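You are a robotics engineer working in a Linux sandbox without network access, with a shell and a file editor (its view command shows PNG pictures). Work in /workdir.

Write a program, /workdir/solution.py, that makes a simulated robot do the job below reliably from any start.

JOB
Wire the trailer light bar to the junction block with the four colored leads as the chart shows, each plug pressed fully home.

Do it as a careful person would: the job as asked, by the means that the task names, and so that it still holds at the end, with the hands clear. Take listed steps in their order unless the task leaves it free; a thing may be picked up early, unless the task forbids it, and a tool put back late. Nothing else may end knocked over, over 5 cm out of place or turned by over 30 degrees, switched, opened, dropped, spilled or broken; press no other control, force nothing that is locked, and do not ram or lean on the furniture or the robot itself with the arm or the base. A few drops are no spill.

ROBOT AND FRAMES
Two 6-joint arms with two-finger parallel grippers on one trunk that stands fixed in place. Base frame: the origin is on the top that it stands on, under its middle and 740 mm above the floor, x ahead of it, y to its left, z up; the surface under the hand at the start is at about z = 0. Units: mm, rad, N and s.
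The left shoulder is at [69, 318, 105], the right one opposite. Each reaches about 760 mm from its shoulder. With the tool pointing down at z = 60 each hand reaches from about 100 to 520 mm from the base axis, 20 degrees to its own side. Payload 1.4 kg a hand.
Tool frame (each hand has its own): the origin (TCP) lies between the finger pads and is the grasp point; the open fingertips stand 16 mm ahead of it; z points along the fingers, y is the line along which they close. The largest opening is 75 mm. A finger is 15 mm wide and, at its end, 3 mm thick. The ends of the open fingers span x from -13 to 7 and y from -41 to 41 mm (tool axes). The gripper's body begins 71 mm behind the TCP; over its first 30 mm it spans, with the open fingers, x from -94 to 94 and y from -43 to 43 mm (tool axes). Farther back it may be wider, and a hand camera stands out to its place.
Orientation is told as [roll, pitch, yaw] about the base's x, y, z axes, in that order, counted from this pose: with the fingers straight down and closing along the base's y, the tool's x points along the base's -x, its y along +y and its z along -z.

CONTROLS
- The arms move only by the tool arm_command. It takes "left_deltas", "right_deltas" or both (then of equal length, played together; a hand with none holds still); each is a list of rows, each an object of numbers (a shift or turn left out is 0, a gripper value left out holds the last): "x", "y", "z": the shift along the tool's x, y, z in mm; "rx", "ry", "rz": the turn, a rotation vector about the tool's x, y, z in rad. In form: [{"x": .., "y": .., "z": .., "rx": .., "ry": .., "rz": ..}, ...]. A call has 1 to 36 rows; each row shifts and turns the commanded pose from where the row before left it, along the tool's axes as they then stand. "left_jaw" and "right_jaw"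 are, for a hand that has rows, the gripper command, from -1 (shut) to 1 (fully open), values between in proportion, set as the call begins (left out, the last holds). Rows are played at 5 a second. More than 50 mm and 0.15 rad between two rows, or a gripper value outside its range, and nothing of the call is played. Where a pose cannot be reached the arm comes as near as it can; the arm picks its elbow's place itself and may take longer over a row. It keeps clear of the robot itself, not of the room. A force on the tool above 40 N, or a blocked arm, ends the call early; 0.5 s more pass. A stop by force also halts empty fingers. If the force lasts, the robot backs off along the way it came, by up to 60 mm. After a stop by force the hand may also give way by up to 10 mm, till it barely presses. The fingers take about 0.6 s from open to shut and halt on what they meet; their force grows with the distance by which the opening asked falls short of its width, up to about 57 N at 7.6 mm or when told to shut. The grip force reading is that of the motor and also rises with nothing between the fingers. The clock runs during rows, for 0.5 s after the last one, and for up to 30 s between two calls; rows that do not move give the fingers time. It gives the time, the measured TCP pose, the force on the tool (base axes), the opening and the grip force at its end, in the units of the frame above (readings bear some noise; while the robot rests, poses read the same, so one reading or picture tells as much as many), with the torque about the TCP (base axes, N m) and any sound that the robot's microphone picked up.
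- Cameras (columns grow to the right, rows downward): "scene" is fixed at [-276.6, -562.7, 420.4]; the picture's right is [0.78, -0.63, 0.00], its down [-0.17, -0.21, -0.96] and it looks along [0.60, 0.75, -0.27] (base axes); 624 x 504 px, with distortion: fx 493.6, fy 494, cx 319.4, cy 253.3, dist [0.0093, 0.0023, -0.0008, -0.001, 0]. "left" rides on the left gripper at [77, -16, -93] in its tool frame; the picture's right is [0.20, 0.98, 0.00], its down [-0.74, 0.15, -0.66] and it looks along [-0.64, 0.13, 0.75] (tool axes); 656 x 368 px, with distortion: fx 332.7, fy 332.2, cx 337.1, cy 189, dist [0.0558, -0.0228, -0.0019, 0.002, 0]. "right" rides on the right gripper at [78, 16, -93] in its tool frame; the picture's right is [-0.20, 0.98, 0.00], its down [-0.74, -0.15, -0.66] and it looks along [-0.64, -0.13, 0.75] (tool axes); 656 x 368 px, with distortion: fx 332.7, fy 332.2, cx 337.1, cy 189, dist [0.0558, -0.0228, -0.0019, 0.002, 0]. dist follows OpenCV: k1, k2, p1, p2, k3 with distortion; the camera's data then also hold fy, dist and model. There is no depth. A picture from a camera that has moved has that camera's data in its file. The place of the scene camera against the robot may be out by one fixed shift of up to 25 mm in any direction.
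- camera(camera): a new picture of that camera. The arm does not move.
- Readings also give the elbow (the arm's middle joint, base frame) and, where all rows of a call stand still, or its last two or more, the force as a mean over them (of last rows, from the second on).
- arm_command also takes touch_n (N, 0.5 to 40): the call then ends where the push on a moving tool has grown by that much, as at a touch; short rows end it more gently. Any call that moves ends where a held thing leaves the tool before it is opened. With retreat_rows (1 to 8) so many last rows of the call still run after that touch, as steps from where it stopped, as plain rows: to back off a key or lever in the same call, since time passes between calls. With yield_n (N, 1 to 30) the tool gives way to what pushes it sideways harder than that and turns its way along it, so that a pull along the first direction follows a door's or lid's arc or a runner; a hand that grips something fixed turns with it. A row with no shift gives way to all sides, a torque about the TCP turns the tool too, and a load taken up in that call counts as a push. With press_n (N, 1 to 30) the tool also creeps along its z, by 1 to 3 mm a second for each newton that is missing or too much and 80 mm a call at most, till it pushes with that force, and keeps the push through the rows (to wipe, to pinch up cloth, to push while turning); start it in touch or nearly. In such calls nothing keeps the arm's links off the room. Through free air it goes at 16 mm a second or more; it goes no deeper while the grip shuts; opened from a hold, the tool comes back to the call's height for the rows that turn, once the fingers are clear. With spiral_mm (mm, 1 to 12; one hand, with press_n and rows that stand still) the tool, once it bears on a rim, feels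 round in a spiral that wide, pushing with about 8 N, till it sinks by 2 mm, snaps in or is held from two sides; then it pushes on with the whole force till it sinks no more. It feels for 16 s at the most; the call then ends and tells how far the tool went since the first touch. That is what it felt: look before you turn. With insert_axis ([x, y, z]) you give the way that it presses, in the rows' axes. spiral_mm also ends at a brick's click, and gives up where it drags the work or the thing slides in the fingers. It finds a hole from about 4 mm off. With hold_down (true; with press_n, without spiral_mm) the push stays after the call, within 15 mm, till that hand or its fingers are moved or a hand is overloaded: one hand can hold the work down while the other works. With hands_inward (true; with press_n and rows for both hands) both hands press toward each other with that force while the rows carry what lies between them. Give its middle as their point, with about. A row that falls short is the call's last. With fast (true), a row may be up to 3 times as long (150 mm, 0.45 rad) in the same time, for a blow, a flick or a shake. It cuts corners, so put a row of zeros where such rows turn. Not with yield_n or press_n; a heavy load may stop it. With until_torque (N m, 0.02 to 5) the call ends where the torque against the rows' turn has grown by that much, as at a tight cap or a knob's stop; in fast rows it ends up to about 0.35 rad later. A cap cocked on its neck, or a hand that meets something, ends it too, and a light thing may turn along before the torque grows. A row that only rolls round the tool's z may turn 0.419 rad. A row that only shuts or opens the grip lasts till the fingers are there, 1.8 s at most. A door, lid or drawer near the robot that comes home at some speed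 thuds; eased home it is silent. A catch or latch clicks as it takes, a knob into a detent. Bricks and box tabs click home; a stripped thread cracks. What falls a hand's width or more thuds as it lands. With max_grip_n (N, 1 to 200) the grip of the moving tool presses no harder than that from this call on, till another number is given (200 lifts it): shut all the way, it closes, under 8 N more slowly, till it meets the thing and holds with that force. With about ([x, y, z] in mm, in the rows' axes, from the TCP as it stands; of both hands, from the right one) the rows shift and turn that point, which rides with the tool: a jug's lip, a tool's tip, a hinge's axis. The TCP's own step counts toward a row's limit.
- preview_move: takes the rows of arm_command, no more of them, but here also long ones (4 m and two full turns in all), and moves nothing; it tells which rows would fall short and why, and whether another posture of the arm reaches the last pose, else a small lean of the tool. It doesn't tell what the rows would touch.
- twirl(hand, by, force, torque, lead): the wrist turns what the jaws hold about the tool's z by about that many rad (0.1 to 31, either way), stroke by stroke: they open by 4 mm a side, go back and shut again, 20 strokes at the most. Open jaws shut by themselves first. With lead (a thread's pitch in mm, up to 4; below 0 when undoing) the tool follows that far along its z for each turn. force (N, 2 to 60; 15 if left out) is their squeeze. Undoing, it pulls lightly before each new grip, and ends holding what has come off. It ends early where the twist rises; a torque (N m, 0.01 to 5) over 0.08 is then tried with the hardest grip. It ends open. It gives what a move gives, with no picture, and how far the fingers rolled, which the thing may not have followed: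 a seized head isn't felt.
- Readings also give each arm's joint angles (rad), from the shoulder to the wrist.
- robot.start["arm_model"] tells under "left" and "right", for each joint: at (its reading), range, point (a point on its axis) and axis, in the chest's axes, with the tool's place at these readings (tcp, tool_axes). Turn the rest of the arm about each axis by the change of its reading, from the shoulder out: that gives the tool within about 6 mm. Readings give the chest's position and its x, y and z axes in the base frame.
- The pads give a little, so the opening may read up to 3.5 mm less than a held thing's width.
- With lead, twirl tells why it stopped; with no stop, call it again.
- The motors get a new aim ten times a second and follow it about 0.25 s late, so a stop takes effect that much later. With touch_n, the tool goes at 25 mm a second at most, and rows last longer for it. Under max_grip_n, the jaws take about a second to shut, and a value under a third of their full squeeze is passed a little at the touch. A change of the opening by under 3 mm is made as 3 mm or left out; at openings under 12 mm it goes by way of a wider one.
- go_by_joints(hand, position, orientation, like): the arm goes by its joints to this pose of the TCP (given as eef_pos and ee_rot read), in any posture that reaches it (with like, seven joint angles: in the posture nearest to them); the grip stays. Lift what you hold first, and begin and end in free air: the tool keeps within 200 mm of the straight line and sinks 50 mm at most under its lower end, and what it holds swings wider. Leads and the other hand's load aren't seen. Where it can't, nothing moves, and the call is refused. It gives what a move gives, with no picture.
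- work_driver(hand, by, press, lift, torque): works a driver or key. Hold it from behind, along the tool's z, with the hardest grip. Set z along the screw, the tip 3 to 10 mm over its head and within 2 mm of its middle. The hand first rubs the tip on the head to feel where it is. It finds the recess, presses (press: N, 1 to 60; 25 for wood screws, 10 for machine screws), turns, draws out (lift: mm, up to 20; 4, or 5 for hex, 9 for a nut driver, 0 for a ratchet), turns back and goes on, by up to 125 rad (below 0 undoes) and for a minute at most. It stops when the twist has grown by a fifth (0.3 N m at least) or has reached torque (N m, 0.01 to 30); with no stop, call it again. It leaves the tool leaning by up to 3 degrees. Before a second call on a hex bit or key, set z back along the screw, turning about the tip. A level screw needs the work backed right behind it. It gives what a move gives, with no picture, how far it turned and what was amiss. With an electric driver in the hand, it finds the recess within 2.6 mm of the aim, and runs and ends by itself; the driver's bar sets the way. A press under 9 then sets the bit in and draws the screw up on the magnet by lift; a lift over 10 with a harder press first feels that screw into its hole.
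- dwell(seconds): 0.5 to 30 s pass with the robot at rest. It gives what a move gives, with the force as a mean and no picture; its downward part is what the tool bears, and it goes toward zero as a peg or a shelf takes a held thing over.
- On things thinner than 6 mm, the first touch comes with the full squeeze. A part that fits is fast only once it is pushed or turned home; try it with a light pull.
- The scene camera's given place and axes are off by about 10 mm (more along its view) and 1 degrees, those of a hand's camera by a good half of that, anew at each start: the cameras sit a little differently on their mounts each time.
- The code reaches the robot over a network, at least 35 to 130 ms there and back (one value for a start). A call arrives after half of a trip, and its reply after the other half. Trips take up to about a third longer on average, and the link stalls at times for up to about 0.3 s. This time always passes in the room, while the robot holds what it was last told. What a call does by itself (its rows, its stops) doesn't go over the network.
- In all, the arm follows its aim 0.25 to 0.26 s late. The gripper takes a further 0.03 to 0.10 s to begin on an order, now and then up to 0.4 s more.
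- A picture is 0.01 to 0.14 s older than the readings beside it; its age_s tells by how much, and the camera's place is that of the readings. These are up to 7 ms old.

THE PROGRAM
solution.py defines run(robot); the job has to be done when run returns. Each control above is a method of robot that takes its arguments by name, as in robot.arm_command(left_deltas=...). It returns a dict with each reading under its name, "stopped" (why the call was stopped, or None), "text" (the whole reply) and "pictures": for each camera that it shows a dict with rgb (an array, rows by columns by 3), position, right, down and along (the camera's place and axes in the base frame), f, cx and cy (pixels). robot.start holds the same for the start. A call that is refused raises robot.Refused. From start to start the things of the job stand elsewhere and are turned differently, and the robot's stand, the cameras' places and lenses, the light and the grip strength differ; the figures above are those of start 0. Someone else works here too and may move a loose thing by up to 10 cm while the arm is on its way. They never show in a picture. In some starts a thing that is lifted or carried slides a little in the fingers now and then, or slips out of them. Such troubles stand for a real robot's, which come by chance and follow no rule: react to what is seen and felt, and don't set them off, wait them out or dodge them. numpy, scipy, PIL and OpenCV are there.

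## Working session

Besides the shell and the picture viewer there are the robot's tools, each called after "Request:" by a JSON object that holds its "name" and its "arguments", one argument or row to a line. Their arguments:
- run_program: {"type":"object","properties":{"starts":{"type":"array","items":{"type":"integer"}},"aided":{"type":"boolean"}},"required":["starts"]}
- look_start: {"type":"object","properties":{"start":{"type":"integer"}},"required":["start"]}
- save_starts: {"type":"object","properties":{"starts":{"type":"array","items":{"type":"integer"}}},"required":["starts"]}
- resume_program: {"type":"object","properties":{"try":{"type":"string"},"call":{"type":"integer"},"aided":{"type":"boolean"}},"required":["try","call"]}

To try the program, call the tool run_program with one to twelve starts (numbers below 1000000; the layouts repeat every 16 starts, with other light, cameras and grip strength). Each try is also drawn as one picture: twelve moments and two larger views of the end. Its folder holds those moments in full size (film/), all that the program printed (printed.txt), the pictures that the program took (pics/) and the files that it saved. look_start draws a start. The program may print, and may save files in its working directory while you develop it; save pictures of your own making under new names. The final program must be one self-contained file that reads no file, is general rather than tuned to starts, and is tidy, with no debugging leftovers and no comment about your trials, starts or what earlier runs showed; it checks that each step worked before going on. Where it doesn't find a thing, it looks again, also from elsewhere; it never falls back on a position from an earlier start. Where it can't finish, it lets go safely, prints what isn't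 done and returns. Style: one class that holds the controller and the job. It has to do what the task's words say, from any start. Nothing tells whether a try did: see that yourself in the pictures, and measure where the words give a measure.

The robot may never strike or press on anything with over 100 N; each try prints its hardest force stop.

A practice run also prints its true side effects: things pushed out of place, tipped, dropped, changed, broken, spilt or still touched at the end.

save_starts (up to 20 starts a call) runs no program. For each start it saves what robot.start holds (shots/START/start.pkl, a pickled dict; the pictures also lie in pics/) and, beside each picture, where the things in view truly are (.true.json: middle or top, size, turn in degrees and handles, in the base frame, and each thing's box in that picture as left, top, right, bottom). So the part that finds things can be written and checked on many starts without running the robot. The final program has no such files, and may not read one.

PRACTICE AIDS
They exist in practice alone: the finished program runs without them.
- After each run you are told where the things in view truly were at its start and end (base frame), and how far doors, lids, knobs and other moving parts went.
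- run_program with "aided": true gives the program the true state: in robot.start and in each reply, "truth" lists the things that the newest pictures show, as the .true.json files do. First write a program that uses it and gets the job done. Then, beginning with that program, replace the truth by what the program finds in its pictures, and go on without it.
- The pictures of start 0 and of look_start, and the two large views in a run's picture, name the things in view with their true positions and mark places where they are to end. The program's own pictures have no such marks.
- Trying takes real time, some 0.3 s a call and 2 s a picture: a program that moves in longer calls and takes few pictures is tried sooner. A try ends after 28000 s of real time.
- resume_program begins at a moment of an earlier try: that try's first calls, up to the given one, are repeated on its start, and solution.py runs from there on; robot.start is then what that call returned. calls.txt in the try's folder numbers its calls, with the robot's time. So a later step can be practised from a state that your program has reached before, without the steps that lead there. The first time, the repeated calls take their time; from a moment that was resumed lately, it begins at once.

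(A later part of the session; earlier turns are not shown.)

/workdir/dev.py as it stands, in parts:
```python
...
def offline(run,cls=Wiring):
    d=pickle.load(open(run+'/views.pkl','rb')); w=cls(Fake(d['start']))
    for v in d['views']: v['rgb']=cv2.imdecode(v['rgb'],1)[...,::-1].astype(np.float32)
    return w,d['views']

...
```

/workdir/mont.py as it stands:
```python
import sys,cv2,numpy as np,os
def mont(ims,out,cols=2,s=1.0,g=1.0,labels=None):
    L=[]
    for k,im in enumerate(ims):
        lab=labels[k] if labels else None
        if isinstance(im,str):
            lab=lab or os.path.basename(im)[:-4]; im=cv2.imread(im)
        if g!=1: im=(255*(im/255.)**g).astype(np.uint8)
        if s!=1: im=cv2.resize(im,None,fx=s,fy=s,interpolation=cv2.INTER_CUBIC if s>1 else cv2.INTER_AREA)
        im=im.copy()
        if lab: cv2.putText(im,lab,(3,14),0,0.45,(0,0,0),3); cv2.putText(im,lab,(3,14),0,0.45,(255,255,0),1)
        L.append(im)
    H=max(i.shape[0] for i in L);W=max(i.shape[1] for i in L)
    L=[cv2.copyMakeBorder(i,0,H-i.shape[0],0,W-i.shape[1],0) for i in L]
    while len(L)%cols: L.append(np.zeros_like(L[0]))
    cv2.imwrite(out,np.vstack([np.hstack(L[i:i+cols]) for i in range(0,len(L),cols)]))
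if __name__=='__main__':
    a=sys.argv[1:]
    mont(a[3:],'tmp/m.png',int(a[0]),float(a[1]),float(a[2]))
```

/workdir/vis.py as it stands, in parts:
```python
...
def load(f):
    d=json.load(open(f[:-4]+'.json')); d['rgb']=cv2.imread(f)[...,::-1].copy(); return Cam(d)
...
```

```bash
cd /workdir; cat > t9.py <<'E'
from dev import *
from mont import mont
d=pickle.load(open('runs/015_start17/views.pkl','rb')); st=pickle.loads(d['snaps'][0]['state'])
w,V=offline('runs/015_start17'); w.__dict__.update(st)
v=V[77]; logs=np.log(cv2.GaussianBlur(v["rgb"], (0, 0), 0.8) + 1) - w.bench
for name,(x,y) in dict(plug=(338,148),plug2=(336,160),bench=(360,140),bench2=(315,130),far=(450,150),finger=(260,300),plate=(600,130),cable=(322,240)).items():
    l=logs[y,x]; print(name,'red %.2f warm %.2f light %.2f'%(l[0]-l[1],l[1]-l[2],l[1]))
v=V[75]; logs=np.log(cv2.GaussianBlur(v["rgb"], (0, 0), 0.8) + 1) - w.bench
for name,(x,y) in dict(plug=(304,205),bench=(330,140),finger=(250,300),plate=(140,200),block=(200,20)).items():
    l=logs[y,x]; print(name,'red %.2f warm %.2f light %.2f'%(l[0]-l[1],l[1]-l[2],l[1]))
E
python t9.py; cat t7.py
```

```text
plug red -0.12 warm -0.11 light -0.37
plug2 red -0.12 warm -0.12 light -0.34
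bench red -0.03 warm -0.07 light -0.42
bench2 red 0.05 warm -0.15 light -1.10
far red -0.01 warm 0.01 light 0.06
finger red -0.02 warm -0.26 light -1.05
plate red -0.17 warm -0.26 light -0.39
cable red 0.04 warm -0.03 light -0.89
plug red -0.20 warm -0.24 light 0.60
bench red -0.03 warm 0.01 light 0.16
finger red -0.17 warm -0.24 light -0.34
plate red -0.18 warm -0.25 light -0.45
block red -0.19 warm -0.24 light 0.17
from dev import *
from mont import mont
C=pickle.load(open('tmp/cal.pkl','rb')); good=[];bad=[];miss=[];T=0;n=0
def crop(w,v,c,d,txt):
    cam=w.camera(v); im=v['rgb'][...,::-1].astype(np.uint8); px=w.project(c,cam); M=np.array([[2,0,80-2*px[0]],[0,2,80-2*px[1]]]); im=cv2.warpAffine(im,M,(160,160))
    if d is not None:
        for part in PLUG: cv2.polylines(im,[cv2.convexHull(((w.project(c+part@w.lying(d).T,cam)-px)*2+80).astype(np.int32))],True,(255,0,255))
    cv2.putText(im,txt,(2,12),0,.4,(255,255,0)); return im
for run in C:
    w,V=offline(run); w.offset,w.mount,w.fixture=C[run]; f=w.fixture[0]; sh=f-[259.5,270 if f[1]>245 else 220,0]; w.learn_bench(V)
    TR={(t['name'].split()[0],tuple(t['centre'])) for v in V for t in v['truth'] if 'plug' in t['name']}
    for k,v in enumerate(V):
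        for col in CHART:
            t0=time.time(); P=w.find_plugs(v,col); T+=time.time()-t0;n+=1; tr=[np.array(c)+sh for nme,c in TR if nme==col]
            for o,c,d in P:
                e=min((c-t for t in tr),key=np.linalg.norm); okd=np.sin(d)*np.sign(f[1]-c[1])>0.6
                (good if np.linalg.norm(e)<7 and okd else bad).append((o,col,e,crop(w,v,c,d,f'{run[-2:]}.{k} {col[:2]} {o:.2f}')))
            for t in tr:
                cam=w.camera(v); px=w.project(t+np.array([[0,a,0] for a in(-25,0,25)]),cam)
                if w.in_picture(px,8).all() and not sample(w.finger_mask(v,8)|w.solid_mask(v,SOLIDS),px).any() and unit(t-cam[0])[2]<-.55 and all(np.linalg.norm(c-t)>7 for o,c,d in P): miss.append(crop(w,v,t,None,f'{run[-2:]}.{k} miss {col[:2]}'))
print('time',T/n,len(good),len(bad),len(miss))
for col in CHART:
    G=[g for g in good if g[1]==col]; print(col,len(G),np.percentile([g[0] for g in G],[0,5,25,50,90]),np.std([g[2] for g in G],0),'bad',np.sort([g[0] for g in bad if g[1]==col])[::-1][:12])
mont([g[3] for g in sorted(bad,key=lambda g:-g[0])[:36]]+[g[3] for g in sorted(good,key=lambda g:g[0])[:24]]+miss[:24],'tmp/m.png',12)
```

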